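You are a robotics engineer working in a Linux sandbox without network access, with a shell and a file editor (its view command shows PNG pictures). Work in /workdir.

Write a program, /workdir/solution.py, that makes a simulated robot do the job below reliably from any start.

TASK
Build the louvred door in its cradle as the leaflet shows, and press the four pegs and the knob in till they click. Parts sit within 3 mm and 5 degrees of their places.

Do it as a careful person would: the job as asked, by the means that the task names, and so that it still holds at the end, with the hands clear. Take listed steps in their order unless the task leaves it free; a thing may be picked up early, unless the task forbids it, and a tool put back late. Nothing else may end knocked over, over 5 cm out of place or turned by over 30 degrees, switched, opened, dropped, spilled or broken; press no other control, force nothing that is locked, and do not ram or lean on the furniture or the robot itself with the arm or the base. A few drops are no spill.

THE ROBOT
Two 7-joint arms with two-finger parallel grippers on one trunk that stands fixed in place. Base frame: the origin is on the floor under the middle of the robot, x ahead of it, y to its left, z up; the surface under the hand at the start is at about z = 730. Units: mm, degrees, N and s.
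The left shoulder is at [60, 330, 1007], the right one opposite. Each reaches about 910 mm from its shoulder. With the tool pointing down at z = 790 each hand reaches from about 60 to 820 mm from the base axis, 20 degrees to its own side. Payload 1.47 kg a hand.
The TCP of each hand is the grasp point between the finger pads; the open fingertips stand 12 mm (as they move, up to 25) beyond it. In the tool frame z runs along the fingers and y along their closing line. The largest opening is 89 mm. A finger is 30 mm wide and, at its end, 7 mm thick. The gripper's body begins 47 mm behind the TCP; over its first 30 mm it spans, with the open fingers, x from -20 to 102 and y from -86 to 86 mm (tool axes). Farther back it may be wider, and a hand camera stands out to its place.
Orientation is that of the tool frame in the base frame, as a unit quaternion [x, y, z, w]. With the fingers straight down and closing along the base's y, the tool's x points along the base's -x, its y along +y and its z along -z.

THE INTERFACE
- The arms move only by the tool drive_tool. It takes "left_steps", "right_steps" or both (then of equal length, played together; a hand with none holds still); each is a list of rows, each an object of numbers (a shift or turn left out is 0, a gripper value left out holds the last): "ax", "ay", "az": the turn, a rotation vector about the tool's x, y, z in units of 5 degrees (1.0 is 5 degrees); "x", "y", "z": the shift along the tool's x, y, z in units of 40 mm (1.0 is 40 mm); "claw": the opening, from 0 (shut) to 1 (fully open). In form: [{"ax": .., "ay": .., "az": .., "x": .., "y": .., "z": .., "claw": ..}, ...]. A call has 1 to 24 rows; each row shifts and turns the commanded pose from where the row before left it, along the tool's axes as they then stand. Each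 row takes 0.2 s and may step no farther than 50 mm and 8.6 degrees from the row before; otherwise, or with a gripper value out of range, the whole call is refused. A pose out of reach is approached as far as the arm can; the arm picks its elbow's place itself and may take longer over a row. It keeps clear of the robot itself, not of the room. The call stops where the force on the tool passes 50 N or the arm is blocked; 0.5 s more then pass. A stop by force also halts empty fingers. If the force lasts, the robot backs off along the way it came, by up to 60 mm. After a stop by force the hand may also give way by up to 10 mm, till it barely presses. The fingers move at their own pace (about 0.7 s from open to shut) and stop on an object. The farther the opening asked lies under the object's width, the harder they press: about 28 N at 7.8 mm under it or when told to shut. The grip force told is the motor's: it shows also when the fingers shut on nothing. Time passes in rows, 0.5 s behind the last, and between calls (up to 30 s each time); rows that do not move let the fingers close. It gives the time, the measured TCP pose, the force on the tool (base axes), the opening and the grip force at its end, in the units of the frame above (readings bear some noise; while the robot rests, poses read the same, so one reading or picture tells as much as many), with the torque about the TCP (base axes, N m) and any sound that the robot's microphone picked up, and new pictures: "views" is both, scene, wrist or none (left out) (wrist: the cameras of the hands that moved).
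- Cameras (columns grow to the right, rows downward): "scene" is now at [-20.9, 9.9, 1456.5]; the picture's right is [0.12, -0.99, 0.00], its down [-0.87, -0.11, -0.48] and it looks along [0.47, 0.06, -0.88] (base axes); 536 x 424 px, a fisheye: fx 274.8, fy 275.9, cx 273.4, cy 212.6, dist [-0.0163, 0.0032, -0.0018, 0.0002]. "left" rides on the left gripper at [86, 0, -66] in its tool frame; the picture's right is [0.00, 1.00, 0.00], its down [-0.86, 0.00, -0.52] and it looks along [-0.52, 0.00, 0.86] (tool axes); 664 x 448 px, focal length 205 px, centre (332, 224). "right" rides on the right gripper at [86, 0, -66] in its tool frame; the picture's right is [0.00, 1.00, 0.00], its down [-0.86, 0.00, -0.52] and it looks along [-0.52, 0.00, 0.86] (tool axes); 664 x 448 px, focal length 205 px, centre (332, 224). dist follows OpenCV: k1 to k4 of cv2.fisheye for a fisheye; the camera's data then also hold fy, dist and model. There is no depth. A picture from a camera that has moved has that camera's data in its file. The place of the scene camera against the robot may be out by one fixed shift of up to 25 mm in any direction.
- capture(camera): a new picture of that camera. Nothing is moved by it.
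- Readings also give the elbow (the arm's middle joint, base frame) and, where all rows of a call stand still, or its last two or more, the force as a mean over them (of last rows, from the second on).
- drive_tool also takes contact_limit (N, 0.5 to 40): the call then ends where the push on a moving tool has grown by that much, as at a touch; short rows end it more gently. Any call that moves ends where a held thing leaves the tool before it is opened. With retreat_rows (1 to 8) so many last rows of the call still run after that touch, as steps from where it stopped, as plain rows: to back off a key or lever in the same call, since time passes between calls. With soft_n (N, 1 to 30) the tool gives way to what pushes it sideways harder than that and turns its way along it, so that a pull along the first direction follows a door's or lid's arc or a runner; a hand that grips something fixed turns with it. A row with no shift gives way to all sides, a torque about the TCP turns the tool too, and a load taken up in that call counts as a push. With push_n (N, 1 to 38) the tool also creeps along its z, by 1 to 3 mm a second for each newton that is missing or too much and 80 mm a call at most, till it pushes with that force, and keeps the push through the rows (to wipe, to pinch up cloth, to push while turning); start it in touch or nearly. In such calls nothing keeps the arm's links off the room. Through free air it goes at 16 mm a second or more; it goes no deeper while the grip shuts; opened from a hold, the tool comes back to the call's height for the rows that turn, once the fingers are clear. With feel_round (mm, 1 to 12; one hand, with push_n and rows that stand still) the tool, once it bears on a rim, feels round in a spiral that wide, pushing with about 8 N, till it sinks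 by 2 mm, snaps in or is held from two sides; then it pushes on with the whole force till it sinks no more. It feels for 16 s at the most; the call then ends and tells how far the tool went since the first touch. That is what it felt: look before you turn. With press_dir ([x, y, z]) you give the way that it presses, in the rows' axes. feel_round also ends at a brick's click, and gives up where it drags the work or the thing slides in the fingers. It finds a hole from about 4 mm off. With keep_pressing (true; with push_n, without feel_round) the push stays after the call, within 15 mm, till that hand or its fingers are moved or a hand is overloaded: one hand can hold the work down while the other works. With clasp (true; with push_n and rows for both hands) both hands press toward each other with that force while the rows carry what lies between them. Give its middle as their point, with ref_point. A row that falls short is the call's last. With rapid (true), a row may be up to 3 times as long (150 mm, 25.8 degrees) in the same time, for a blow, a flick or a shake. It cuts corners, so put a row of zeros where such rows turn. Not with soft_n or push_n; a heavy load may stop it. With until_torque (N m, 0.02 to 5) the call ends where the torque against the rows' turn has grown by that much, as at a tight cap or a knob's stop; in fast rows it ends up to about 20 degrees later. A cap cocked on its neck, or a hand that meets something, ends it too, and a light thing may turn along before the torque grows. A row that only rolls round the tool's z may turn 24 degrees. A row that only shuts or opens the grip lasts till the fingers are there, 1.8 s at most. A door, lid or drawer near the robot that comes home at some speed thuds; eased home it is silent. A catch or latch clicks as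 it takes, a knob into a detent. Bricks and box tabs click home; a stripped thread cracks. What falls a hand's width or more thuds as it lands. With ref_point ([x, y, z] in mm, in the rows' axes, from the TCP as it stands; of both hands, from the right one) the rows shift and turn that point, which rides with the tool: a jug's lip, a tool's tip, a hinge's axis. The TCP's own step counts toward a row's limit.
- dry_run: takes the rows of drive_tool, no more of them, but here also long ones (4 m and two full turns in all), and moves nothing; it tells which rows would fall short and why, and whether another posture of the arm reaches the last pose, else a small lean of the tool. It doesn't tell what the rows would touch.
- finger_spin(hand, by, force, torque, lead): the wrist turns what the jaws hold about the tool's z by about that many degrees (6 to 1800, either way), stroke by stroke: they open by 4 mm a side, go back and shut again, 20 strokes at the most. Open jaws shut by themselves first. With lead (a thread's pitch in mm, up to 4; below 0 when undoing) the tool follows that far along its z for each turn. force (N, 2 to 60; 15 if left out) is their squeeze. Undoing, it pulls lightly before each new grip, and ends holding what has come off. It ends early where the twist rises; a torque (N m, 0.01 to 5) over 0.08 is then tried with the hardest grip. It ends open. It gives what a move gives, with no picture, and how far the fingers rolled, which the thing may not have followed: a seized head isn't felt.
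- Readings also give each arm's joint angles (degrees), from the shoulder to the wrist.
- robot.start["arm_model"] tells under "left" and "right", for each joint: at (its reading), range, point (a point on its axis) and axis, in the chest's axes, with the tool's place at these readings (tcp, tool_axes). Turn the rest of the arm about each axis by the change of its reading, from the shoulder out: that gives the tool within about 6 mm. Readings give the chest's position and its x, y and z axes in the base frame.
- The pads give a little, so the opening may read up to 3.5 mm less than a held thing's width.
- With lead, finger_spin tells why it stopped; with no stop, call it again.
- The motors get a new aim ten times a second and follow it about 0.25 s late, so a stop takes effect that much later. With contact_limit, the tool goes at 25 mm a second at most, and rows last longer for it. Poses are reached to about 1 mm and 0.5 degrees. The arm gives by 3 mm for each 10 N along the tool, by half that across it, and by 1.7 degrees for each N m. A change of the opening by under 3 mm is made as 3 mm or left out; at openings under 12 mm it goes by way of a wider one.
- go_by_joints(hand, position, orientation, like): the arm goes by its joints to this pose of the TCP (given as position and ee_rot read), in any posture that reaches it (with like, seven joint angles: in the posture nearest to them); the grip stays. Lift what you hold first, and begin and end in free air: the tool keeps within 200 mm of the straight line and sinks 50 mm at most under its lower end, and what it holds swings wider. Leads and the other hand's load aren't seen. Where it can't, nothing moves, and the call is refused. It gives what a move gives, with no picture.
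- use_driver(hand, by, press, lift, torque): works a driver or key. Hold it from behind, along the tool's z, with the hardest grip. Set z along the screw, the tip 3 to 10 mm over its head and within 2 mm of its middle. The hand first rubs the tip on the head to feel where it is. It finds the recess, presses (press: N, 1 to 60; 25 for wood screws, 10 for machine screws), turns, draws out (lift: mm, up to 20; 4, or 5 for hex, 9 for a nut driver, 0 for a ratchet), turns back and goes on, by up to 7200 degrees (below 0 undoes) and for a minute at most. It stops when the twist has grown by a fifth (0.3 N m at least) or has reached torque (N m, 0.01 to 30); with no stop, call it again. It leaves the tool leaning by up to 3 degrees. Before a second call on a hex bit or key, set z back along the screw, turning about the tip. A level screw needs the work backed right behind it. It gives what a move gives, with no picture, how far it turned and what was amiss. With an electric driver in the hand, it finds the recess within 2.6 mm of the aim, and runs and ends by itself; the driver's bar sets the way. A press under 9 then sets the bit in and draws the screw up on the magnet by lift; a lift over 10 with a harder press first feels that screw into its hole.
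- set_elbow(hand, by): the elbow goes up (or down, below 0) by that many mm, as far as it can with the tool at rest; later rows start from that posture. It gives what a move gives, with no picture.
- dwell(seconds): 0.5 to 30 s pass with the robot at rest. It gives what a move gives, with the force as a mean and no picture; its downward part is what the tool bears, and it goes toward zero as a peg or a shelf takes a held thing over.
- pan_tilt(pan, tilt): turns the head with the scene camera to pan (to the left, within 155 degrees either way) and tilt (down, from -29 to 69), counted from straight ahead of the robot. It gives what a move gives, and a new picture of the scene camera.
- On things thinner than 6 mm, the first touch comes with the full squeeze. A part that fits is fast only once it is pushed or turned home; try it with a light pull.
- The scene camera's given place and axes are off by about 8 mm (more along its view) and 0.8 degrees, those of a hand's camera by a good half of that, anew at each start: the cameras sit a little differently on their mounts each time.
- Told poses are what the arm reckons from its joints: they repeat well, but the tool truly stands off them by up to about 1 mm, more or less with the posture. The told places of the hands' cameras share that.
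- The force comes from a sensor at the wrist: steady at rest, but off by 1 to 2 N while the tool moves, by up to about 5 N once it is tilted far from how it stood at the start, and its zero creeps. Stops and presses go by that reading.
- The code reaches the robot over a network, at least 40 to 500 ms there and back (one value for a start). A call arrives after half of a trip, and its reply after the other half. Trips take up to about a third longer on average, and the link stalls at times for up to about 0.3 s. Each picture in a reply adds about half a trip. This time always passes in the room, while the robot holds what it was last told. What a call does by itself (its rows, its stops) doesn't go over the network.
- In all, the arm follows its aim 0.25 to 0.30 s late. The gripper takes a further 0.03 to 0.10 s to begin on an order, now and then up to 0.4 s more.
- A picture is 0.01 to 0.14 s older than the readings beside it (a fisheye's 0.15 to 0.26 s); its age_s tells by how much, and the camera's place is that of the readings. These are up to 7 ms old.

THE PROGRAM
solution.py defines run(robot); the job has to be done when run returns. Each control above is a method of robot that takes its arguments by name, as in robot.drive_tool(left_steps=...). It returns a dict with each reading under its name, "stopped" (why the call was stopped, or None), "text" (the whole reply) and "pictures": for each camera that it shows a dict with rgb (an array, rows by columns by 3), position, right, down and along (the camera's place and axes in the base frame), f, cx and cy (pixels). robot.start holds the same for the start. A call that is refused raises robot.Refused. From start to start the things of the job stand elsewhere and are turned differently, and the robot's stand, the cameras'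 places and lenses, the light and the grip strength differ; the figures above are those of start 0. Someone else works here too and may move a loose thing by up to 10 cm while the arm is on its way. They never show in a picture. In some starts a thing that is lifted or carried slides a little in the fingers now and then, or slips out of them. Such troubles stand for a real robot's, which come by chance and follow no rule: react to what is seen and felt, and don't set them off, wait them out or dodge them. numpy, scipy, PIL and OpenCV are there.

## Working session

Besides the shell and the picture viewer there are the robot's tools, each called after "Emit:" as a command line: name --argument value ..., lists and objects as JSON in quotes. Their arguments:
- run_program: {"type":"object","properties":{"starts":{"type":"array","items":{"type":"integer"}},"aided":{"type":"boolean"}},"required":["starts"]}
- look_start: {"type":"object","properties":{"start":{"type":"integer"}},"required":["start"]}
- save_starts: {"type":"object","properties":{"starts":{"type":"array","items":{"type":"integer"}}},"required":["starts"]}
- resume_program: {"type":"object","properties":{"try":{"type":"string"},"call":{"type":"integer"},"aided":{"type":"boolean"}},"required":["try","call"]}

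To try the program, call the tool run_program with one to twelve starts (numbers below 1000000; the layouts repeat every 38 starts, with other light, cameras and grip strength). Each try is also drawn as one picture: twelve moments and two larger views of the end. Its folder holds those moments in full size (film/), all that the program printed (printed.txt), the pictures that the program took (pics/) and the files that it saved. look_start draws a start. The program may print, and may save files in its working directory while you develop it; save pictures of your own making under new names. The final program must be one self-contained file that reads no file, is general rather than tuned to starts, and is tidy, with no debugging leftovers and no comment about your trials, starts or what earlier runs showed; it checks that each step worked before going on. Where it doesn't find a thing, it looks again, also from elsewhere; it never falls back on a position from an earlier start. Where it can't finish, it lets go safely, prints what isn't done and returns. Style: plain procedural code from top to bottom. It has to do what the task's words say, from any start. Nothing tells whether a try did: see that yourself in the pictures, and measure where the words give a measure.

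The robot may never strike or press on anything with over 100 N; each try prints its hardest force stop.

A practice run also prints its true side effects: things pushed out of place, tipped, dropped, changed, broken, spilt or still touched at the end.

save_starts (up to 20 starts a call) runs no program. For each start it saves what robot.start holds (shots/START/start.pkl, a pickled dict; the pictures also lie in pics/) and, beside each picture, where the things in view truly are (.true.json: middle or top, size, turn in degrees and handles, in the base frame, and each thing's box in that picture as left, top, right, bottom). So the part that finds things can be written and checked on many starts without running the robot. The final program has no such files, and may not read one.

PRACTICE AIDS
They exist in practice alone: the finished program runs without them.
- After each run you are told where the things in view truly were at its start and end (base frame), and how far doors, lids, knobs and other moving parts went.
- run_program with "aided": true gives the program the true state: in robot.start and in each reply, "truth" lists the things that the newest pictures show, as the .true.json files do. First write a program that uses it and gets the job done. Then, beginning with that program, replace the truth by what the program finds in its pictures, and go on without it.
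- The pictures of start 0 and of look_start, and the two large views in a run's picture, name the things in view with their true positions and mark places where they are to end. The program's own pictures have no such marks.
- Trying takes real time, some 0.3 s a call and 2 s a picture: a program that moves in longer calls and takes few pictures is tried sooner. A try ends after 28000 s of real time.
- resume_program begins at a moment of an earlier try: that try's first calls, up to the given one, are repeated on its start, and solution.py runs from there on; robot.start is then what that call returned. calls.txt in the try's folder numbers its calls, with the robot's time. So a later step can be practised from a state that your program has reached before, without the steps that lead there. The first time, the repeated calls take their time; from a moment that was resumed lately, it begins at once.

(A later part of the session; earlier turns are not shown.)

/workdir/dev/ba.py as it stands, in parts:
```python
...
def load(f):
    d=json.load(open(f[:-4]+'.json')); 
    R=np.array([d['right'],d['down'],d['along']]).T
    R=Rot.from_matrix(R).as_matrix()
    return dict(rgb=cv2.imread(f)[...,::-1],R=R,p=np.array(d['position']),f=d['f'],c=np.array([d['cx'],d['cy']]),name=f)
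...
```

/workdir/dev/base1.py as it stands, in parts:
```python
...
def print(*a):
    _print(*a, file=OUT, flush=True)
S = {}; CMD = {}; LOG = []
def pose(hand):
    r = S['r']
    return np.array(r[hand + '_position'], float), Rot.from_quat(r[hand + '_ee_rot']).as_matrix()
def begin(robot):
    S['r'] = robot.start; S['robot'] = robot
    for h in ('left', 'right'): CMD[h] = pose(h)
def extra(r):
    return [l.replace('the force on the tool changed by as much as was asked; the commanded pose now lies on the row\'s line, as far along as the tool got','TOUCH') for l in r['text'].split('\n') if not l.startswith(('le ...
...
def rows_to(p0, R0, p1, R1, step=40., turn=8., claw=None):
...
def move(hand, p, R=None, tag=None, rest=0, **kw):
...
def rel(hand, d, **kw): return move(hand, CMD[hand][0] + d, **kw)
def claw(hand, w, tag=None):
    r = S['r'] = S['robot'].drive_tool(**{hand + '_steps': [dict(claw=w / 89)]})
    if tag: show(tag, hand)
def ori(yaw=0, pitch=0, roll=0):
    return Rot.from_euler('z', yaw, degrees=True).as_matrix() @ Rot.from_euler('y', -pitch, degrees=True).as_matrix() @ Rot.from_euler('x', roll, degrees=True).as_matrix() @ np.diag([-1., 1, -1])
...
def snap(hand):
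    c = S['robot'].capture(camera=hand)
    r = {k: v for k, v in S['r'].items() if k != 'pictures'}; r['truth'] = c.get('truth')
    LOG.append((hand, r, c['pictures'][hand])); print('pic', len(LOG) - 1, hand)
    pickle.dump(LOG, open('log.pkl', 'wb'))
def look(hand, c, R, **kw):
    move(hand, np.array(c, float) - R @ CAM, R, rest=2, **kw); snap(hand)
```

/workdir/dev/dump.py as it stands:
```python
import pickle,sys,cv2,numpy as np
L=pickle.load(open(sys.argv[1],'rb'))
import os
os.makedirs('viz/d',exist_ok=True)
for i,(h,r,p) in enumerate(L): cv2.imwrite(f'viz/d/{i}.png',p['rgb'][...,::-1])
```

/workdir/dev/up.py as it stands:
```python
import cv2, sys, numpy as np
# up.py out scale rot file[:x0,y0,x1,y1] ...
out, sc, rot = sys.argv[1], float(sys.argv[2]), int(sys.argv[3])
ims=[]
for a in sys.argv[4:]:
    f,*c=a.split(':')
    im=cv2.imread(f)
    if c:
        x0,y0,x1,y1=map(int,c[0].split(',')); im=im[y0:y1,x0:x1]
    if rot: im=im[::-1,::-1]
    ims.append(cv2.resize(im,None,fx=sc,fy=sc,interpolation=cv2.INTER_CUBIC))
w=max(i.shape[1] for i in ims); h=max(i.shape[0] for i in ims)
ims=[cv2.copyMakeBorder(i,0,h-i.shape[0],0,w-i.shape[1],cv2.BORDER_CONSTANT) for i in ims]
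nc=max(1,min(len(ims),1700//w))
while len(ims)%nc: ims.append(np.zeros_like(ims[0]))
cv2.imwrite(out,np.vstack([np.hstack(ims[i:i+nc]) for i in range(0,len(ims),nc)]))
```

View /workdir/viz/a.png

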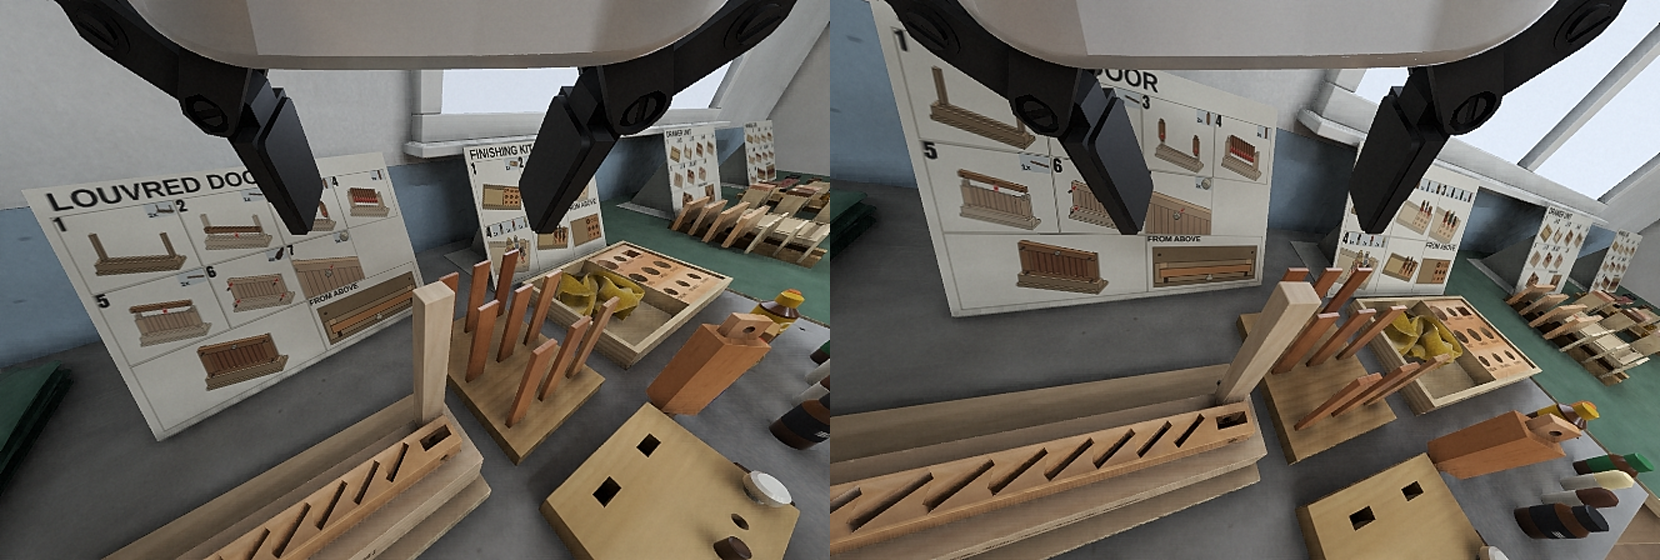

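```bash
cd /workdir
cat > dev/e9lib.py <<'E'
def vec(a): return np.array([np.cos(np.radians(a)), np.sin(np.radians(a)), 0])
Z = np.array([0, 0, 1.])
def insert(h, tip, R, L, depth, n, u, lim=6, pat=((0,0),(1,0),(-1,0),(0,1.3),(0,-1.3),(1,1.3),(-1,-1.3),(1,-1.3),(-1,1.3))):
    t = R.T @ (-L * Z)
    for dn, du in pat:
        goal = tip + dn * n + du * u
        p = goal + L * Z
        for k in range(3):
            move(h, p + 10 * Z, R); move(h, p + 4 * Z, step=4, rest=1)
            q, Q = pose(h); e = goal - (q + Q @ t); e[2] = 0
            if np.linalg.norm(e) < 0.5: break
            p = p + e * 0.8
        r = S['r'] = S['robot'].drive_tool(**{h + '_steps': rows_to(p + 4 * Z, R, p - depth * Z, R, step=3)}, contact_limit=lim)
        q, Q = pose(h); d = q + Q @ t - tip
        print(f"   try {dn},{du} -> n={d@n:.1f} u={d@u:.1f} z={d[2]:.1f} t={r['clock']}")
        CMD[h] = (np.r_[p[:2], q[2]], R)
        if d[2] < -7: return d
    raise SystemExit
def park(h): 
    s = 1 if h == 'left' else -1
    p = CMD[h][0].copy(); p[2] = max(p[2], 1030); move(h, p)
    move(h, [330, 430 * s, 1100], ori(60 * s))
def carry(h, src, yaw0, top, L, tip, yaw1, depth, w, n, u, app, g=13):
    tcpz = top + 25 - g; L = L + 25 - g
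    move(h, [src[0], src[1], 1010], ori(yaw0), claw=(w + 18) / 89)
    move(h, [src[0], src[1], tcpz + 30]); move(h, [src[0], src[1], tcpz], rest=2); claw(h, 0)
    move(h, [src[0], src[1], tcpz + 40], step=15); move(h, [src[0] - 15, src[1], 888 + L])
    move(h, [400, src[1], 888 + L]); move(h, [400, tip[1] + app[1], 888 + L], ori(yaw1))
    move(h, tip + app + (L + 12) * Z)
    d = insert(h, tip, CMD[h][1], L, depth, n, u)
    claw(h, max(12.2, w + 4)); rel(h, 35 * Z, step=10); move(h, [400, tip[1], 1020])
    return d
E
cat > dev/e9.py <<'E'
def run(robot):
    begin(robot)
    n, u = vec(35), vec(125); X, Y = vec(0), vec(90)
    c = np.array([491.6, 209.8, 814.])
    park('left')
    carry('right', (401.3, -232), -127, 898, 168, c - 150 * Y, -90, 14, 10, X, Y, -50 * X, g=14); park('right')
    for i, s in zip((8, 7, 6, 5, 4), ((482, -51), (485, -111), (488, -171), (552, -48), (555, -108))):
        print('slot', i); carry('left', s, 93, 881, 145, c + (i - 4) * 28 * Y, 125, 17, 6, n, u, 45 * u - 2 * n if i < 8 else -50 * n, g=11)
    snap('left'); park('left')
    for i, s in zip((3, 2, 1, 0), ((558, -168), (622, -45), (625, -105), (628, -165))):
        print('slot', i); carry('right', s, -87, 881, 145, c + (i - 4) * 28 * Y, -55, 17, 6, n, u, 45 * u - 2 * n, g=11)
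    snap('right'); park('right')
E
cat dev/base1.py dev/e9lib.py dev/e9.py > solution.py; tail -3 runs/013_start0/calls.txt
```

```text
56 121.9 s drive_tool
57 123.5 s drive_tool
58 123.7 s capture
```

Emit:
resume_program --try "013_start0" --call 58 --aided true

```text
start 0: the program ran to its end; ended at 446 s after 203 calls; force stops 0; side effects: none; picture: runs/014_start0/film.png
truly, at the start (base frame, mm): hinge stile middle [377.0, 256.0, 763.0], turned -80.0 degrees; knob stile middle [310.0, 244.0, 763.0], turned -80.0 degrees; tenoned rail middle [390.0, -70.0, 820.0], turned -90.0 degrees; tenoned rail middle [401.0, -232.0, 814.0], turned -127.0 degrees; louvre slat middle [482.0, -51.0, 808.0], turned -87.0 degrees; louvre slat middle [485.0, -111.0, 808.0], turned -87.0 degrees; louvre slat middle [488.0, -171.0, 808.0], turned -87.0 degrees; louvre slat middle [552.0, -48.0, 808.0], turned -87.0 degrees; louvre slat middle [555.0, -108.0, 808.0], turned -87.0 degrees; louvre slat middle [558.0, -168.0, 808.0], turned -87.0 degrees; louvre slat middle [622.0, -45.0, 808.0], turned -87.0 degrees; louvre slat middle [625.0, -105.0, 808.0], turned -87.0 degrees; louvre slat middle [628.0, -165.0, 808.0], turned -87.0 degrees; walnut peg middle [276.0, -133.0, 736.0], turned -87.0 degrees; walnut peg middle [279.0, -60.0, 736.0], turned -83.0 degrees; walnut peg middle [320.0, -110.0, 759.0], turned 90.0 degrees
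truly, at the end (base frame, mm): hinge stile middle [492.0, 210.0, 797.0], turned -90.0 degrees; knob stile middle [310.0, 244.0, 763.0], turned -80.0 degrees; tenoned rail middle [492.0, 360.0, 874.0], turned -89.0 degrees; tenoned rail middle [491.0, 60.0, 874.0], turned -90.0 degrees; louvre slat middle [492.0, 322.0, 868.0], turned -55.0 degrees; louvre slat middle [492.0, 294.0, 868.0], turned -55.0 degrees; louvre slat middle [492.0, 266.0, 868.0], turned -55.0 degrees; louvre slat middle [492.0, 238.0, 868.0], turned -55.0 degrees; louvre slat middle [492.0, 210.0, 868.0], turned -55.0 degrees; louvre slat middle [492.0, 182.0, 868.0], turned -55.0 degrees; louvre slat middle [492.0, 154.0, 868.0], turned -55.0 degrees; louvre slat middle [492.0, 126.0, 868.0], turned -55.0 degrees; louvre slat middle [492.0, 98.0, 868.0], turned -55.0 degrees; walnut peg middle [276.0, -133.0, 736.0], turned -87.0 degrees; walnut peg middle [279.0, -60.0, 736.0], turned -83.0 degrees; walnut peg middle [312.0, -229.0, 736.0], turned -172.0 degrees
```

```bash
cd /workdir; cut -c1-110 runs/014_start0/out.txt | head -50
```

```text
   try 0,0 -> n=0.1 u=0.3 z=-14.7 t=146.0
slot 8
   try 0,0 -> n=1.1 u=-0.1 z=-15.0 t=181.1
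slot 7
   try 0,0 -> n=1.0 u=-0.6 z=-4.8 t=211.9
   try 1,0 -> n=0.3 u=0.2 z=-17.0 t=221.0
slot 6
   try 0,0 -> n=0.3 u=-0.6 z=-16.3 t=248.3
slot 5
   try 0,0 -> n=0.8 u=-0.4 z=-18.1 t=274.8
slot 4
   try 0,0 -> n=0.3 u=-0.4 z=-16.9 t=303.0
pic 0 left
slot 3
   try 0,0 -> n=-0.2 u=-0.5 z=-18.4 t=336.6
slot 2
   try 0,0 -> n=-0.4 u=-0.1 z=-17.1 t=362.9
slot 1
   try 0,0 -> n=-0.5 u=-0.4 z=-16.4 t=389.7
slot 0
   try 0,0 -> n=1.5 u=0.0 z=-1.2 t=418.6
   try 1,0 -> n=1.7 u=-0.3 z=-1.1 t=427.4
   try -1,0 -> n=-1.5 u=-0.1 z=-17.3 t=436.9
pic 1 right
```

```bash
cd /workdir; tail -1 runs/014_start0/calls.txt; cat >> dev/e9lib.py <<'E'
MR = Rot.from_matrix(np.array([[0, 1, 0], [-0.8565, 0, -0.5161], [-0.5161, 0, 0.8565]]).T).as_matrix()
def aim(c, target, up=(0, 0, 1)):
    a = np.array(target, float) - c; a /= np.linalg.norm(a); r = -np.cross(a, up); r /= np.linalg.norm(r); d = np.cross(a, r)
    return np.array([r, d, a]).T @ MR.T
def truth(*keys): print([(t['name'][:10], t['centre'], t['yaw'], t['tilt']) for t in LOG[-1][1]['truth'] if any(k in t['name'] for k in keys)])
E
cat > dev/e11.py <<'E'
def run(robot):
    begin(robot); h = 'left'
    look('right', (380, 130, 1060), ori(0, 45)); 
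    park('right')
    move(h, [310, 243.8, 900], ori(100), claw=0.55); move(h, [310, 243.8, 787], rest=2); claw(h, 0, 'grip')
    rel(h, [0, 0, 60], step=15); move(h, [380, 210, 1020], ori(90)); move(h, [491.8, 210, 1015]); 
    move(h, [491.8, 210, 1003], step=4, rest=2, tag='over'); snap(h)
    move(h, [491.8, 210, 965], step=3, contact_limit=6, tag='down'); snap(h); truth('stile')
    look('right', (330, 70, 1000), ori(0, 70)); 
E
cat dev/base1.py dev/e9lib.py dev/e11.py > solution.py
```

```text
261 446.1 s drive_tool
```

Emit:
resume_program --try "014_start0" --call 261 --aided true

```text
start 0: the program ran to its end; ended at 476 s after 16 calls; force stops 0; side effects: door upper is still touched; picture: runs/015_start0/film.png
truly, at the start (base frame, mm): hinge stile middle [377.0, 256.0, 763.0], turned -80.0 degrees; knob stile middle [310.0, 244.0, 763.0], turned -80.0 degrees; tenoned rail middle [390.0, -70.0, 820.0], turned -90.0 degrees; tenoned rail middle [401.0, -232.0, 814.0], turned -127.0 degrees; louvre slat middle [482.0, -51.0, 808.0], turned -87.0 degrees; louvre slat middle [485.0, -111.0, 808.0], turned -87.0 degrees; louvre slat middle [488.0, -171.0, 808.0], turned -87.0 degrees; louvre slat middle [552.0, -48.0, 808.0], turned -87.0 degrees; louvre slat middle [555.0, -108.0, 808.0], turned -87.0 degrees; louvre slat middle [558.0, -168.0, 808.0], turned -87.0 degrees; louvre slat middle [622.0, -45.0, 808.0], turned -87.0 degrees; louvre slat middle [625.0, -105.0, 808.0], turned -87.0 degrees; louvre slat middle [628.0, -165.0, 808.0], turned -87.0 degrees; walnut peg middle [276.0, -133.0, 736.0], turned -87.0 degrees; walnut peg middle [279.0, -60.0, 736.0], turned -83.0 degrees; walnut peg middle [320.0, -110.0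, 759.0], turned 90.0 degrees
truly, at the end (base frame, mm): hinge stile middle [492.0, 210.0, 797.0], turned -90.0 degrees; knob stile middle [492.0, 210.0, 951.0], turned -90.0 degrees; tenoned rail middle [492.0, 360.0, 874.0], turned -90.0 degrees; tenoned rail middle [492.0, 60.0, 874.0], turned -90.0 degrees; louvre slat middle [492.0, 322.0, 868.0], turned -55.0 degrees; louvre slat middle [492.0, 294.0, 868.0], turned -55.0 degrees; louvre slat middle [492.0, 266.0, 868.0], turned -55.0 degrees; louvre slat middle [492.0, 238.0, 868.0], turned -55.0 degrees; louvre slat middle [492.0, 210.0, 868.0], turned -55.0 degrees; louvre slat middle [492.0, 182.0, 868.0], turned -55.0 degrees; louvre slat middle [492.0, 154.0, 868.0], turned -55.0 degrees; louvre slat middle [492.0, 126.0, 868.0], turned -55.0 degrees; louvre slat middle [492.0, 98.0, 868.0], turned -55.0 degrees; walnut peg middle [276.0, -133.0, 736.0], turned -87.0 degrees; walnut peg middle [312.0, -229.0, 736.0], turned -172.0 degrees; white knob middle [320.0, -186.0, 766.0], turned 90.0 degrees
```

```bash
cd /workdir; cut -c1-210 runs/015_start0/out.txt | head -50;  python3 dev/dump.py runs/015_start0/log.pkl; python3 dev/up.py viz/a.png 1.25 1 viz/d/{0,1,2,3}.png
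```

```text
pic 0 right
grip t=460.6 [309.6 244.4 787.2] F=[-0.2, 0.3, 0.2] M=[-0.06, 0.02, -0.01] w=28.0/28.1 dp=[-0.4  0.6  0.2] dr=[-0.09  0.07 -0.02]
over t=467.2 [ 491.4  210.4 1002.7] F=[0.1, -0.1, -1.9] M=[0.02, 0.04, 0.01] w=28.0/28.0 dp=[-0.4  0.4 -0.3] dr=[-0.24 -0.08  0.16]
pic 1 left
down t=470.9 [492.1 210.2 975. ] F=[0.1, 0.0, -1.9] M=[0.01, 0.04, -0.02] w=28.0/27.6 dp=[ 0.3  0.2 10. ] dr=[-0.08 -0.08  0.  ] stopped in row 12 (left hand): TOUCH
pic 2 left
[('hinge stil', [492.0, 210.0, 797.0], -90.0, 90), ('knob stile', [492.0, 210.0, 951.0], -90.0, 90)]
pic 3 right
```

View /workdir/viz/a.png

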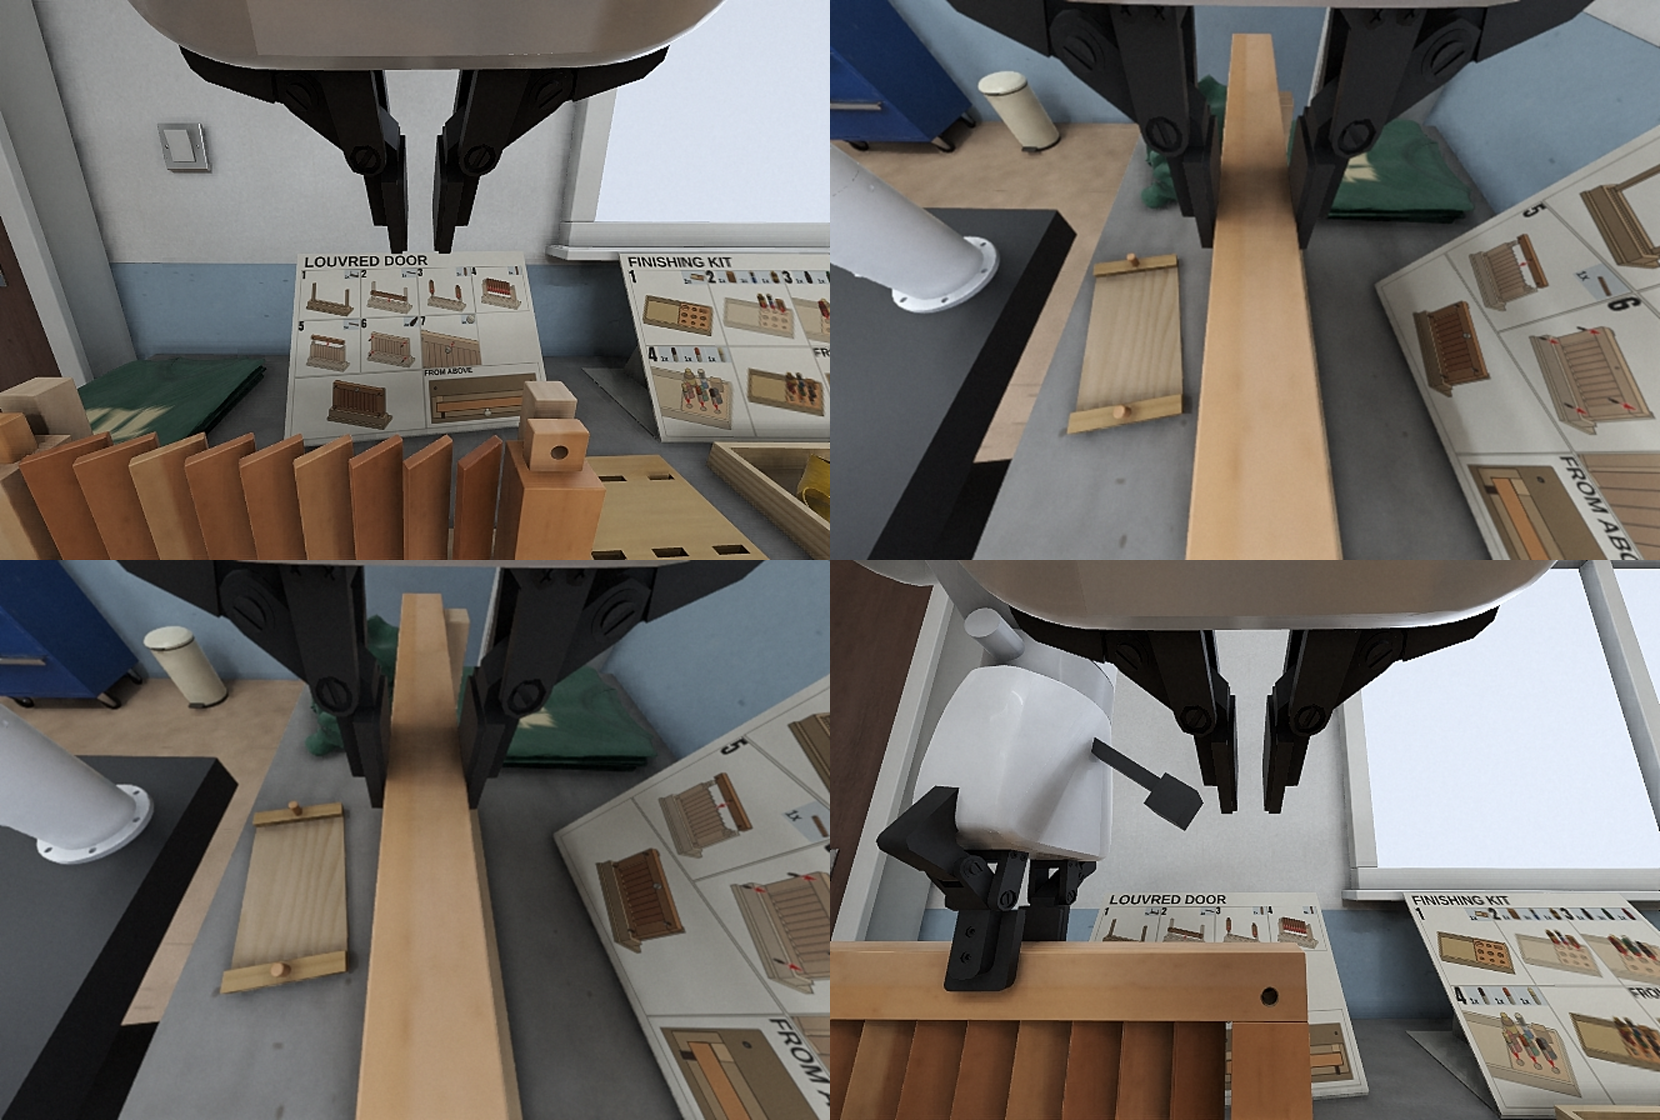

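```bash
cd /workdir
python3 - <<'E'
import pickle
s=pickle.load(open('/workdir/shots/0/start.pkl','rb'))
for h in ('left','right'):
    m=s['arm_model'][h]
    print(h, m.keys() if isinstance(m,dict) else type(m))
    print(m)
E
tail -1 runs/015_start0/calls.txt
cat > dev/e12.py <<'E'
def run(robot):
    begin(robot); claw('left', 45); rel('left', 60 * Z); park('left')
    h = 'right'
    move(h, [350, -100, 1000], ori(-40, 0), claw=30 / 89); move(h, [340, -110, 900], ori(-120, -20))
    R = ori(-180, -45); k = np.array([-15, 0, 24.8])
    p = np.array([320, -110, 762.]) - R @ k
    move(h, p + 50 * Z, R, rest=2); snap(h); move(h, p, step=5, contact_limit=4, rest=2, tag='at'); claw(h, 0, 'grip'); snap(h)
    rel(h, 40 * Z, step=10); move(h, [380, 0, 950]); move(h, [380, 20, 960], ori(-90, 0, 0) @ np.eye(3)); 
    R = ori(0, 45); hole = np.array([477.8, 60, 946.]); X = vec(0)
    p = hole - 24 * X - R @ k
    move(h, p - 20 * X, R); move(h, p - 4 * X, step=4, rest=2, tag='over'); snap(h)
    move(h, p + 25 * X, step=3, contact_limit=4, tag='in'); print('depth', pose(h)[0] - p)
    CMD[h] = (np.r_[pose(h)[0][0], p[1:]], R); snap(h); truth('stile')
    for i in range(8):
        rel(h, 1.5 * X, rest=2, tag='press')
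        if 'click' in S['r']['text']: break
    snap(h); truth('stile', 'peg')
E
cat dev/base1.py dev/e9lib.py dev/e12.py > solution.py
```

```text
left dict_keys(['at', 'range', 'point', 'axis', 'slides', 'tcp', 'tool_axes'])
{'at': [40.9, -8.65, -11.96, 112.11, -1.87, 76.38, -150.51], 'range': [[-175.0, 175.0], [-116.0, 118.0], [-175.0, 175.0], [-3.0, 181.0], [-175.0, 175.0], [-95.0, 178.0], [-175.0, 175.0]], 'point': [[60.0, 330.0, 0.0], [60.0, 330.0, 0.0], [26.7, 358.8, 289.7], [72.2, 333.8, 297.4], [379.0, 163.0, 291.9], [379.0, 163.0, 291.9], [445.1, 125.7, 194.8]], 'axis': [[0.0, 0.0, -1.0], [0.6547, 0.7558, 0.0], [0.1137, -0.0985, -0.9886], [0.4857, 0.8735, -0.0312], [-0.8457, 0.4787, 0.2359], [0.4927, 0.8702, 0.0006], [0.0, -0.0007, 1.0]], 'slides': [False, False, False, False, False, False, False], 'tcp': [445.1, 125.8, 45.0], 'tool_axes': [[-1.0, 0.0005, 0.0], [0.0005, 1.0, 0.0007], [0.0, 0.0007, -1.0]]}
right dict_keys(['at', 'range', 'point', 'axis', 'slides', 'tcp', 'tool_axes'])
{'at': [60.27, -24.14, -21.96, 119.65, -8.87, 83.01, -138.89], 'range': [[-175.0, 175.0], [-116.0, 118.0], [-175.0, 175.0], [-3.0, 181.0], [-175.0, 175.0], [-95.0, 178.0], [-175.0, 175.0]], 'point': [[60.0, -330.0, 0.0], [60.0, -330.0, 0.0], [0.6, -434.0, 267.4], [39.7, -405.2, 287.3], [310.5, -184.3, 321.6], [310.5, -184.3, 321.6], [367.7, -134.3, 224.6]], 'axis': [[0.0, 0.0, 1.0], [-0.8684, 0.4959, 0.0], [-0.2028, -0.3551, 0.9126], [-0.6361, 0.7563, 0.1529], [0.7473, 0.6532, -0.1218], [-0.6581, 0.7529, -0.0001], [0.0, -0.0001, -1.0]], 'slides': [False, False, False, False, False, False, False], 'tcp': [367.7, -134.3, 74.8], 'tool_axes': [[-1.0, -0.0009, 0.0], [-0.0009, 1.0, -0.0001], [0.0, -0.0001, -1.0]]}
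277 476.0 s capture
```

Emit:
resume_program --try "015_start0" --call 277 --aided true

```text
start 0: the program ran to its end; ended at 524 s after 28 calls; force stops 0; side effects: door peg3 is still touched; picture: runs/016_start0/film.png
truly, at the start (base frame, mm): hinge stile middle [377.0, 256.0, 763.0], turned -80.0 degrees; knob stile middle [310.0, 244.0, 763.0], turned -80.0 degrees; tenoned rail middle [390.0, -70.0, 820.0], turned -90.0 degrees; tenoned rail middle [401.0, -232.0, 814.0], turned -127.0 degrees; louvre slat middle [482.0, -51.0, 808.0], turned -87.0 degrees; louvre slat middle [485.0, -111.0, 808.0], turned -87.0 degrees; louvre slat middle [488.0, -171.0, 808.0], turned -87.0 degrees; louvre slat middle [552.0, -48.0, 808.0], turned -87.0 degrees; louvre slat middle [555.0, -108.0, 808.0], turned -87.0 degrees; louvre slat middle [558.0, -168.0, 808.0], turned -87.0 degrees; louvre slat middle [622.0, -45.0, 808.0], turned -87.0 degrees; louvre slat middle [625.0, -105.0, 808.0], turned -87.0 degrees; louvre slat middle [628.0, -165.0, 808.0], turned -87.0 degrees; walnut peg middle [276.0, -133.0, 736.0], turned -87.0 degrees; walnut peg middle [279.0, -60.0, 736.0], turned -83.0 degrees; walnut peg middle [320.0, -110.0, 759.0], turned 90.0 degrees
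truly, at the end (base frame, mm): hinge stile middle [495.0, 210.0, 800.0], turned -90.0 degrees; knob stile middle [502.0, 210.0, 954.0], turned -90.0 degrees; tenoned rail middle [498.0, 360.0, 877.0], turned -89.0 degrees; tenoned rail middle [498.0, 60.0, 877.0], turned -90.0 degrees; louvre slat middle [498.0, 322.0, 871.0], turned -55.0 degrees; louvre slat middle [498.0, 294.0, 871.0], turned -55.0 degrees; louvre slat middle [498.0, 266.0, 871.0], turned -55.0 degrees; louvre slat middle [498.0, 238.0, 871.0], turned -55.0 degrees; louvre slat middle [498.0, 210.0, 871.0], turned -55.0 degrees; louvre slat middle [498.0, 182.0, 871.0], turned -55.0 degrees; louvre slat middle [498.0, 154.0, 871.0], turned -55.0 degrees; louvre slat middle [498.0, 126.0, 871.0], turned -55.0 degrees; louvre slat middle [498.0, 98.0, 871.0], turned -55.0 degrees; walnut peg middle [276.0, -133.0, 736.0], turned -87.0 degrees; walnut peg middle [467.0, 61.0, 949.0], turned -90.0 degrees; walnut peg middle [312.0, -229.0, 736.0], turned -172.0 degrees
```

```bash
cd /workdir; cut -c1-210 runs/016_start0/out.txt | head -50;  python3 dev/dump.py runs/016_start0/log.pkl; python3 dev/up.py viz/a.png 2 1 viz/d/{0,1,2,4}.png:130,80,530,380
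```

```text
pic 0 right
at t=496.2 [ 313.6 -109.7  791.5] F=[0.6, -0.3, 0.2] M=[0.04, 0.07, 0.02] w=30.0/0.1 dp=[0.53 0.3  1.36] dr=[ 0.   -0.13 -0.  ]
grip t=497.3 [ 313.5 -109.7  791.5] F=[0.6, -0.3, 0.1] M=[0.04, 0.06, 0.03] w=12.4/27.8 dp=[0.43 0.3  1.36] dr=[ 0.   -0.13 -0.  ]
pic 1 right
over t=510.7 [421.2  59.3 954.4] F=[0.4, -0.5, 0.0] M=[0.04, 0.03, 0.04] w=12.4/28.0 dp=[-0.46 -0.7   1.47] dr=[ 0.   -0.13  0.  ]
pic 2 right
in t=512.5 [425.8  59.8 954.2] F=[0.2, -0.1, -0.2] M=[0.0, 0.05, -0.01] w=12.4/28.0 dp=[-24.86  -0.2    1.27] dr=[ 0.   -0.13  0.  ] stopped in row 4 (right hand): TOUCH
depth [ 0.14 -0.2   1.27]
pic 3 right
[('hinge stil', [492.0, 210.0, 797.0], -90.0, 90), ('knob stile', [493.0, 210.0, 951.0], -90.0, 89)]
press t=514.2 [425.9  59.9 954.2] F=[-1.7, -0.7, -0.1] M=[0.0, 0.06, -0.03] w=12.4/27.9 dp=[-1.4  -0.1   1.27] dr=[ 0.04 -0.13 -0.11]
press t=515.5 [426.   59.9 954.2] F=[-5.0, -1.2, 0.5] M=[-0.02, 0.09, -0.09] w=12.4/28.3 dp=[-2.8  -0.1   1.27] dr=[ 0.   -0.03  0.  ]
press t=516.9 [427.2  59.9 954.9] F=[-6.6, -2.4, 1.2] M=[0.04, 0.02, -0.07] w=12.4/28.1 dp=[-3.1  -0.1   1.97] dr=[ 0.   -0.03  0.  ]
press t=518.3 [428.7  60.5 954.4] F=[-6.5, -2.5, 1.6] M=[0.03, 0.02, -0.08] w=12.4/27.9 dp=[-3.1   0.5   1.47] dr=[ 0.11 -0.18  0.04]
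press t=519.6 [430.5  60.5 954.8] F=[-6.3, -2.9, 1.4] M=[0.04, 0.01, -0.08] w=12.4/27.7 dp=[-2.8   0.5   1.87] dr=[ 0.04 -0.18 -0.11]
press t=521.0 [431.8  60.6 954.7] F=[-6.6, -1.5, 1.0] M=[0.01, -0.04, -0.06] w=12.4/26.9 dp=[-3.    0.6   1.77] dr=[ 0.06 -0.18  0.15]
press t=522.4 [433.2  60.4 955.3] F=[-6.1, -1.5, 0.7] M=[0.03, 0.0, -0.02] w=12.4/28.3 dp=[-3.1   0.4   2.37] dr=[ 0.02 -0.13  0.26]
press t=523.8 [434.7  60.7 955.2] F=[-6.6, -1.6, 0.9] M=[0.02, -0.07, -0.05] w=12.4/27.8 dp=[-3.1   0.7   2.27] dr=[ 0.06 -0.18  0.15]
pic 4 right
[('hinge stil', [495.0, 210.0, 800.0], -90.0, 88), ('knob stile', [502.0, 210.0, 954.0], -90.0, 88), ('walnut peg', [276.0, -133.0, 736.0], -87.0, 90), ('walnut peg', [467.0, 61.0, 950.0], -90.0, 95), ('walnut 
```

View /workdir/viz/a.png

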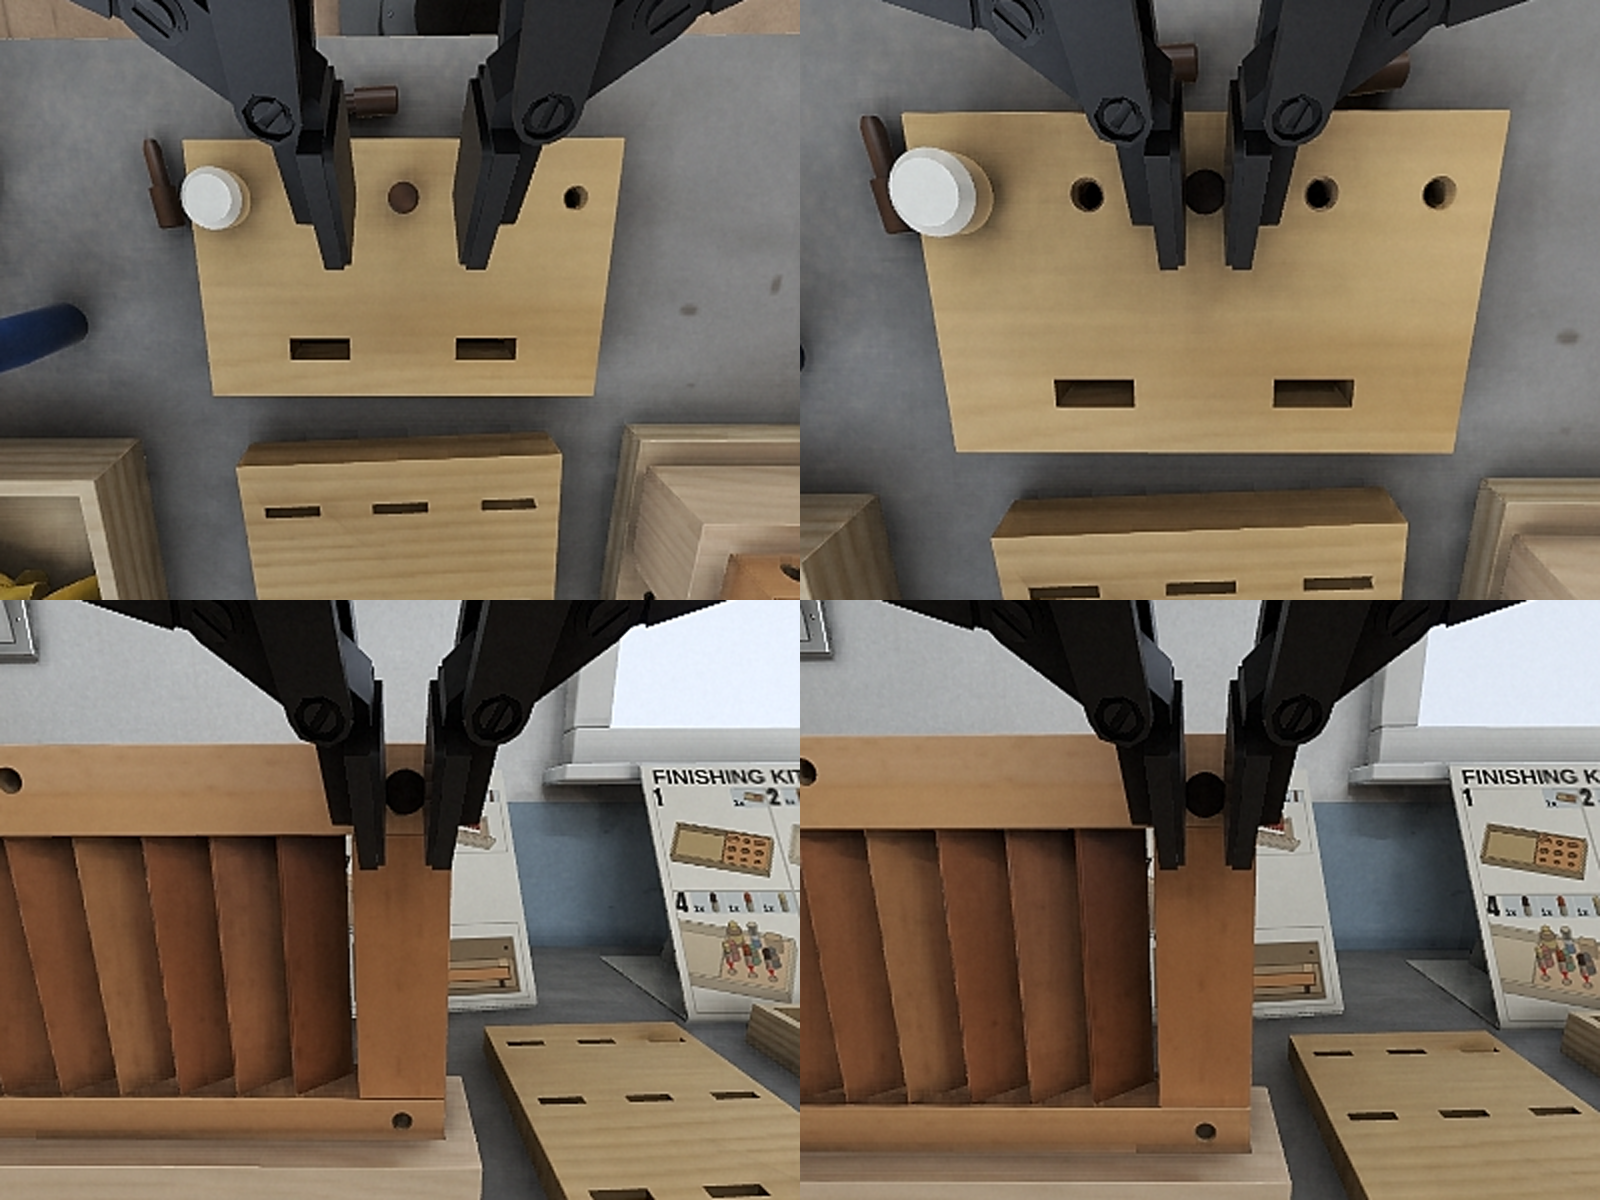

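```bash
cd /workdir
grep -n " 51[0-2]\.[0-9] s" runs/016_start0/calls.txt
cat > dev/e13.py <<'E'
def run(robot):
    begin(robot); h = 'right'; k = np.array([-15, 0, 24.8])
    R = ori(0, 45); hole = np.array([477.8, 60, 946.]); X = vec(0); Y = vec(90)
    p0 = hole - 24 * X - R @ k; CMD[h] = (p0 - 4 * X, R)
    for dy, dz in [(0, z) for z in (-4, -3, -2, -1, 0, 1)] + [(y, -1.5) for y in (-2, -1, 1, 2, 0)]:
        p = p0 + dy * Y + dz * Z
        move(h, p - 10 * X, R); move(h, p - 3 * X, step=4)
        r = S['r'] = robot.drive_tool(right_steps=rows_to(p - 3 * X, R, p + 24 * X, R, step=2), contact_limit=3)
        q = pose(h)[0]; print(dy, dz, q - p0, r['right_force'], r['right_moment'], 'click' in r['text']); CMD[h] = (np.r_[q[0], p[1:]], R)
    if q[0] - p0[0] < 8: return
    snap(h); truth('peg'); claw(h, 22); rel(h, -30 * X + 20 * Z, rest=2); snap(h); truth('peg')
    c = np.array([483., 56, 958])
    move(h, c + [-60, 0, 60], ori(-45, 20), claw=1); move(h, c + [0, 0, 50], ori(-90)); move(h, c, step=10, contact_limit=4, tag='down'); snap(h)
    for w in (82, 78, 75, 72, 69, 66, 63, 60, 0):
        claw(h, w, f'w{w}')
    snap(h); claw(h, 89); rel(h, 50 * Z, rest=2); look(h, (380, 100, 1000), ori(-20, 50)); truth('peg', 'stile')
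E
cat dev/base1.py dev/e9lib.py dev/e13.py > solution.py
```

```text
293:293 510.7 s drive_tool
294:294 510.9 s capture
295:295 512.5 s drive_tool
296:296 512.7 s capture
```

Emit:
resume_program --try "016_start0" --call 294 --aided true

```text
start 0: the program ran to its end; ended at 556 s after 33 calls; force stops 0; side effects: door peg3 is still touched; picture: runs/017_start0/film.png
truly, at the start (base frame, mm): hinge stile middle [377.0, 256.0, 763.0], turned -80.0 degrees; knob stile middle [310.0, 244.0, 763.0], turned -80.0 degrees; tenoned rail middle [390.0, -70.0, 820.0], turned -90.0 degrees; tenoned rail middle [401.0, -232.0, 814.0], turned -127.0 degrees; louvre slat middle [482.0, -51.0, 808.0], turned -87.0 degrees; louvre slat middle [485.0, -111.0, 808.0], turned -87.0 degrees; louvre slat middle [488.0, -171.0, 808.0], turned -87.0 degrees; louvre slat middle [552.0, -48.0, 808.0], turned -87.0 degrees; louvre slat middle [555.0, -108.0, 808.0], turned -87.0 degrees; louvre slat middle [558.0, -168.0, 808.0], turned -87.0 degrees; louvre slat middle [622.0, -45.0, 808.0], turned -87.0 degrees; louvre slat middle [625.0, -105.0, 808.0], turned -87.0 degrees; louvre slat middle [628.0, -165.0, 808.0], turned -87.0 degrees; walnut peg middle [276.0, -133.0, 736.0], turned -87.0 degrees; walnut peg middle [279.0, -60.0, 736.0], turned -83.0 degrees; walnut peg middle [320.0, -110.0, 759.0], turned 90.0 degrees
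truly, at the end (base frame, mm): hinge stile middle [492.0, 210.0, 797.0], turned -90.0 degrees; knob stile middle [493.0, 210.0, 951.0], turned -90.0 degrees; tenoned rail middle [492.0, 359.0, 874.0], turned -90.0 degrees; tenoned rail middle [493.0, 59.0, 874.0], turned -90.0 degrees; louvre slat middle [492.0, 322.0, 868.0], turned -55.0 degrees; louvre slat middle [492.0, 294.0, 868.0], turned -55.0 degrees; louvre slat middle [492.0, 266.0, 868.0], turned -55.0 degrees; louvre slat middle [492.0, 238.0, 868.0], turned -55.0 degrees; louvre slat middle [492.0, 210.0, 868.0], turned -55.0 degrees; louvre slat middle [492.0, 182.0, 868.0], turned -55.0 degrees; louvre slat middle [492.0, 154.0, 868.0], turned -55.0 degrees; louvre slat middle [492.0, 126.0, 868.0], turned -55.0 degrees; louvre slat middle [493.0, 98.0, 868.0], turned -55.0 degrees; walnut peg middle [276.0, -133.0, 736.0], turned -87.0 degrees; walnut peg middle [465.0, 59.0, 946.0], turned -90.0 degrees; walnut peg middle [312.0, -229.0, 736.0], turned -172.0 degrees
```

```bash
cd /workdir; cut -c1-210 runs/017_start0/out.txt | head -50
```

```text
0 -4 [ 0.34 -0.1  -2.83] [0.1, -0.5, 0.1] [0.07, 0.09, 0.06] False
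0 -3 [ 4.24 -0.2  -1.33] [0.6, -0.2, 0.2] [0.04, 0.04, 0.04] False
0 -2 [ 7.84 -0.4  -0.83] [-0.5, 0.0, 0.1] [0.01, 0.07, 0.02] False
0 -1 [ 7.54 -0.3  -0.43] [-0.1, -0.2, -0.4] [0.01, 0.14, 0.0] False
0 0 [ 4.14 -0.5   0.17] [0.9, -0.6, -0.7] [0.03, 0.16, 0.02] False
0 1 [ 0.14 -0.1   2.47] [0.1, -0.5, 0.4] [0.05, 0.08, 0.06] False
-2 -1.5 [ 3.84 -1.5  -0.13] [0.7, 0.6, -0.1] [0.03, 0.14, 0.07] False
-1 -1.5 [ 7.04 -1.2  -0.43] [-0.3, 0.6, -0.1] [0.01, 0.06, 0.03] False
1 -1.5 [ 0.34  0.8  -0.43] [0.1, -0.2, 0.1] [0.03, 0.08, 0.03] False
2 -1.5 [ 0.54  1.7  -0.33] [0.3, -0.2, 0.2] [0.01, 0.09, 0.01] False
0 -1.5 [ 6.84 -0.2  -0.63] [-0.1, -0.3, 0.2] [0.0, 0.04, -0.01] False
```

```bash
cd /workdir; tail -1 runs/017_start0/calls.txt
cat > dev/e14.py <<'E'
def run(robot):
    begin(robot); h = 'right'; k = np.array([-15, 0, 24.8])
    R = ori(0, 45); hole = np.array([477.8, 60, 946.]); X = vec(0); Y = vec(90)
    p0 = hole - 24 * X - R @ k; CMD[h] = (pose(h)[0], R)
    for i in range(7):
        r = rel(h, 1.0 * X); q = pose(h)[0]; print(q - p0, r['right_force'], r['right_moment'], 'click' in r['text'])
        if r['right_force'][0] < -4.5: break
    claw(h, 22); rel(h, -30 * X + 20 * Z, rest=2); snap(h); truth('peg')
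    c = np.array([482., 56, 958])
    move(h, c + [-60, 0, 60], ori(-45, 20), claw=1); move(h, c + [0, 0, 50], ori(-90)); move(h, c, step=10, contact_limit=4, tag='down'); snap(h)
    for w in (84, 81, 78, 75, 72, 69, 66, 63, 0):
        claw(h, w); r = S['r']; print(w, r['right_grip_width'], r['right_finger_force'], r['right_force'], extra(r))
    snap(h); claw(h, 89); rel(h, 50 * Z, rest=2); look(h, (380, 100, 1000), ori(-20, 50)); truth('peg', 'stile')
E
cat dev/base1.py dev/e9lib.py dev/e14.py > solution.py
```

```text
327 556.1 s drive_tool
```

Emit:
resume_program --try "017_start0" --call 327 --aided true

```text
start 0: the program ran to its end; ended at 605 s after 28 calls; force stops 0; side effects: none; picture: runs/018_start0/film.png
truly, at the start (base frame, mm): hinge stile middle [377.0, 256.0, 763.0], turned -80.0 degrees; knob stile middle [310.0, 244.0, 763.0], turned -80.0 degrees; tenoned rail middle [390.0, -70.0, 820.0], turned -90.0 degrees; tenoned rail middle [401.0, -232.0, 814.0], turned -127.0 degrees; louvre slat middle [482.0, -51.0, 808.0], turned -87.0 degrees; louvre slat middle [485.0, -111.0, 808.0], turned -87.0 degrees; louvre slat middle [488.0, -171.0, 808.0], turned -87.0 degrees; louvre slat middle [552.0, -48.0, 808.0], turned -87.0 degrees; louvre slat middle [555.0, -108.0, 808.0], turned -87.0 degrees; louvre slat middle [558.0, -168.0, 808.0], turned -87.0 degrees; louvre slat middle [622.0, -45.0, 808.0], turned -87.0 degrees; louvre slat middle [625.0, -105.0, 808.0], turned -87.0 degrees; louvre slat middle [628.0, -165.0, 808.0], turned -87.0 degrees; walnut peg middle [276.0, -133.0, 736.0], turned -87.0 degrees; walnut peg middle [279.0, -60.0, 736.0], turned -83.0 degrees; walnut peg middle [320.0, -110.0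, 759.0], turned 90.0 degrees
truly, at the end (base frame, mm): hinge stile middle [492.0, 210.0, 797.0], turned -90.0 degrees; knob stile middle [492.0, 210.0, 951.0], turned -90.0 degrees; tenoned rail middle [492.0, 359.0, 874.0], turned -90.0 degrees; tenoned rail middle [491.0, 60.0, 874.0], turned -90.0 degrees; louvre slat middle [492.0, 321.0, 868.0], turned -55.0 degrees; louvre slat middle [492.0, 294.0, 868.0], turned -55.0 degrees; louvre slat middle [492.0, 266.0, 868.0], turned -55.0 degrees; louvre slat middle [492.0, 237.0, 868.0], turned -55.0 degrees; louvre slat middle [492.0, 210.0, 868.0], turned -55.0 degrees; louvre slat middle [492.0, 182.0, 868.0], turned -55.0 degrees; louvre slat middle [491.0, 153.0, 868.0], turned -55.0 degrees; louvre slat middle [491.0, 125.0, 868.0], turned -55.0 degrees; louvre slat middle [491.0, 98.0, 868.0], turned -55.0 degrees; walnut peg middle [276.0, -133.0, 736.0], turned -87.0 degrees; walnut peg middle [479.0, 60.0, 946.0], turned -90.0 degrees; walnut peg middle [312.0, -229.0, 736.0], turned -172.0 degrees
```

```bash
cd /workdir; cut -c1-210 runs/018_start0/out.txt | head -50; python3 dev/dump.py runs/018_start0/log.pkl; python3 dev/up.py viz/a.png 1.6 1 viz/d/{0,1,2,3}.png:80,80,580,380
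```

```text
[ 7.04 -0.5  -0.33] [-1.4, -0.7, 0.6] [0.0, 0.08, -0.03] False
[ 7.74 -0.6  -0.53] [-2.2, -0.7, -0.1] [-0.01, 0.05, -0.04] False
[ 8.34 -0.3  -0.23] [-2.9, -1.5, 0.4] [-0.01, 0.13, -0.07] False
[ 8.74 -0.2  -0.23] [-3.6, -1.7, 0.5] [-0.02, 0.11, -0.1] False
[11.44 -0.6  -0.43] [-1.6, 0.8, -0.8] [-0.04, 0.08, -0.01] False
[12.14 -0.4  -0.43] [-1.5, -0.1, 0.0] [0.0, 0.1, 0.0] False
[12.94 -0.4  -0.43] [-1.6, -0.3, -0.2] [-0.01, 0.08, -0.02] False
pic 0 right
[('walnut peg', [276.0, -133.0, 736.0], -87.0, 90), ('walnut peg', [470.0, 60.0, 946.0], -90.0, 90), ('walnut peg', [312.0, -229.0, 736.0], -172.0, 90)]
down t=574.0 [481.7  56.7 958.1] F=[-0.4, 0.3, 0.1] M=[-0.05, -0.07, 0.02] w=88.8/0.1 dp=[-0.3  0.7  0.1] dr=[ 0.   -0.16 -0.  ]
pic 1 right
84 84.4 1.6 [2.7, 0.8, 0.7] []
81 81.6 2.4 [4.7, 1.1, 0.8] []
78 78.4 2.6 [4.9, 0.6, 1.6] []
75 76.0 3.8 [5.1, 0.4, 2.2] []
72 74.0 6.0 [4.9, 0.1, 2.7] []
69 72.8 10.6 [5.4, -1.1, 2.7] []
66 71.6 14.0 [5.3, -1.1, 3.0] []
63 66.0 8.4 [5.9, -0.7, 4.6] ['heard: snap']
0 65.2 25.7 [6.0, -0.7, 5.3] []
pic 2 right
pic 3 right
[('hinge stil', [492.0, 210.0, 797.0], -90.0, 90), ('knob stile', [492.0, 210.0, 951.0], -90.0, 90), ('walnut peg', [276.0, -133.0, 736.0], -87.0, 90), ('walnut peg', [479.0, 60.0, 946.0], -90.0, 90), ('walnut 
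```

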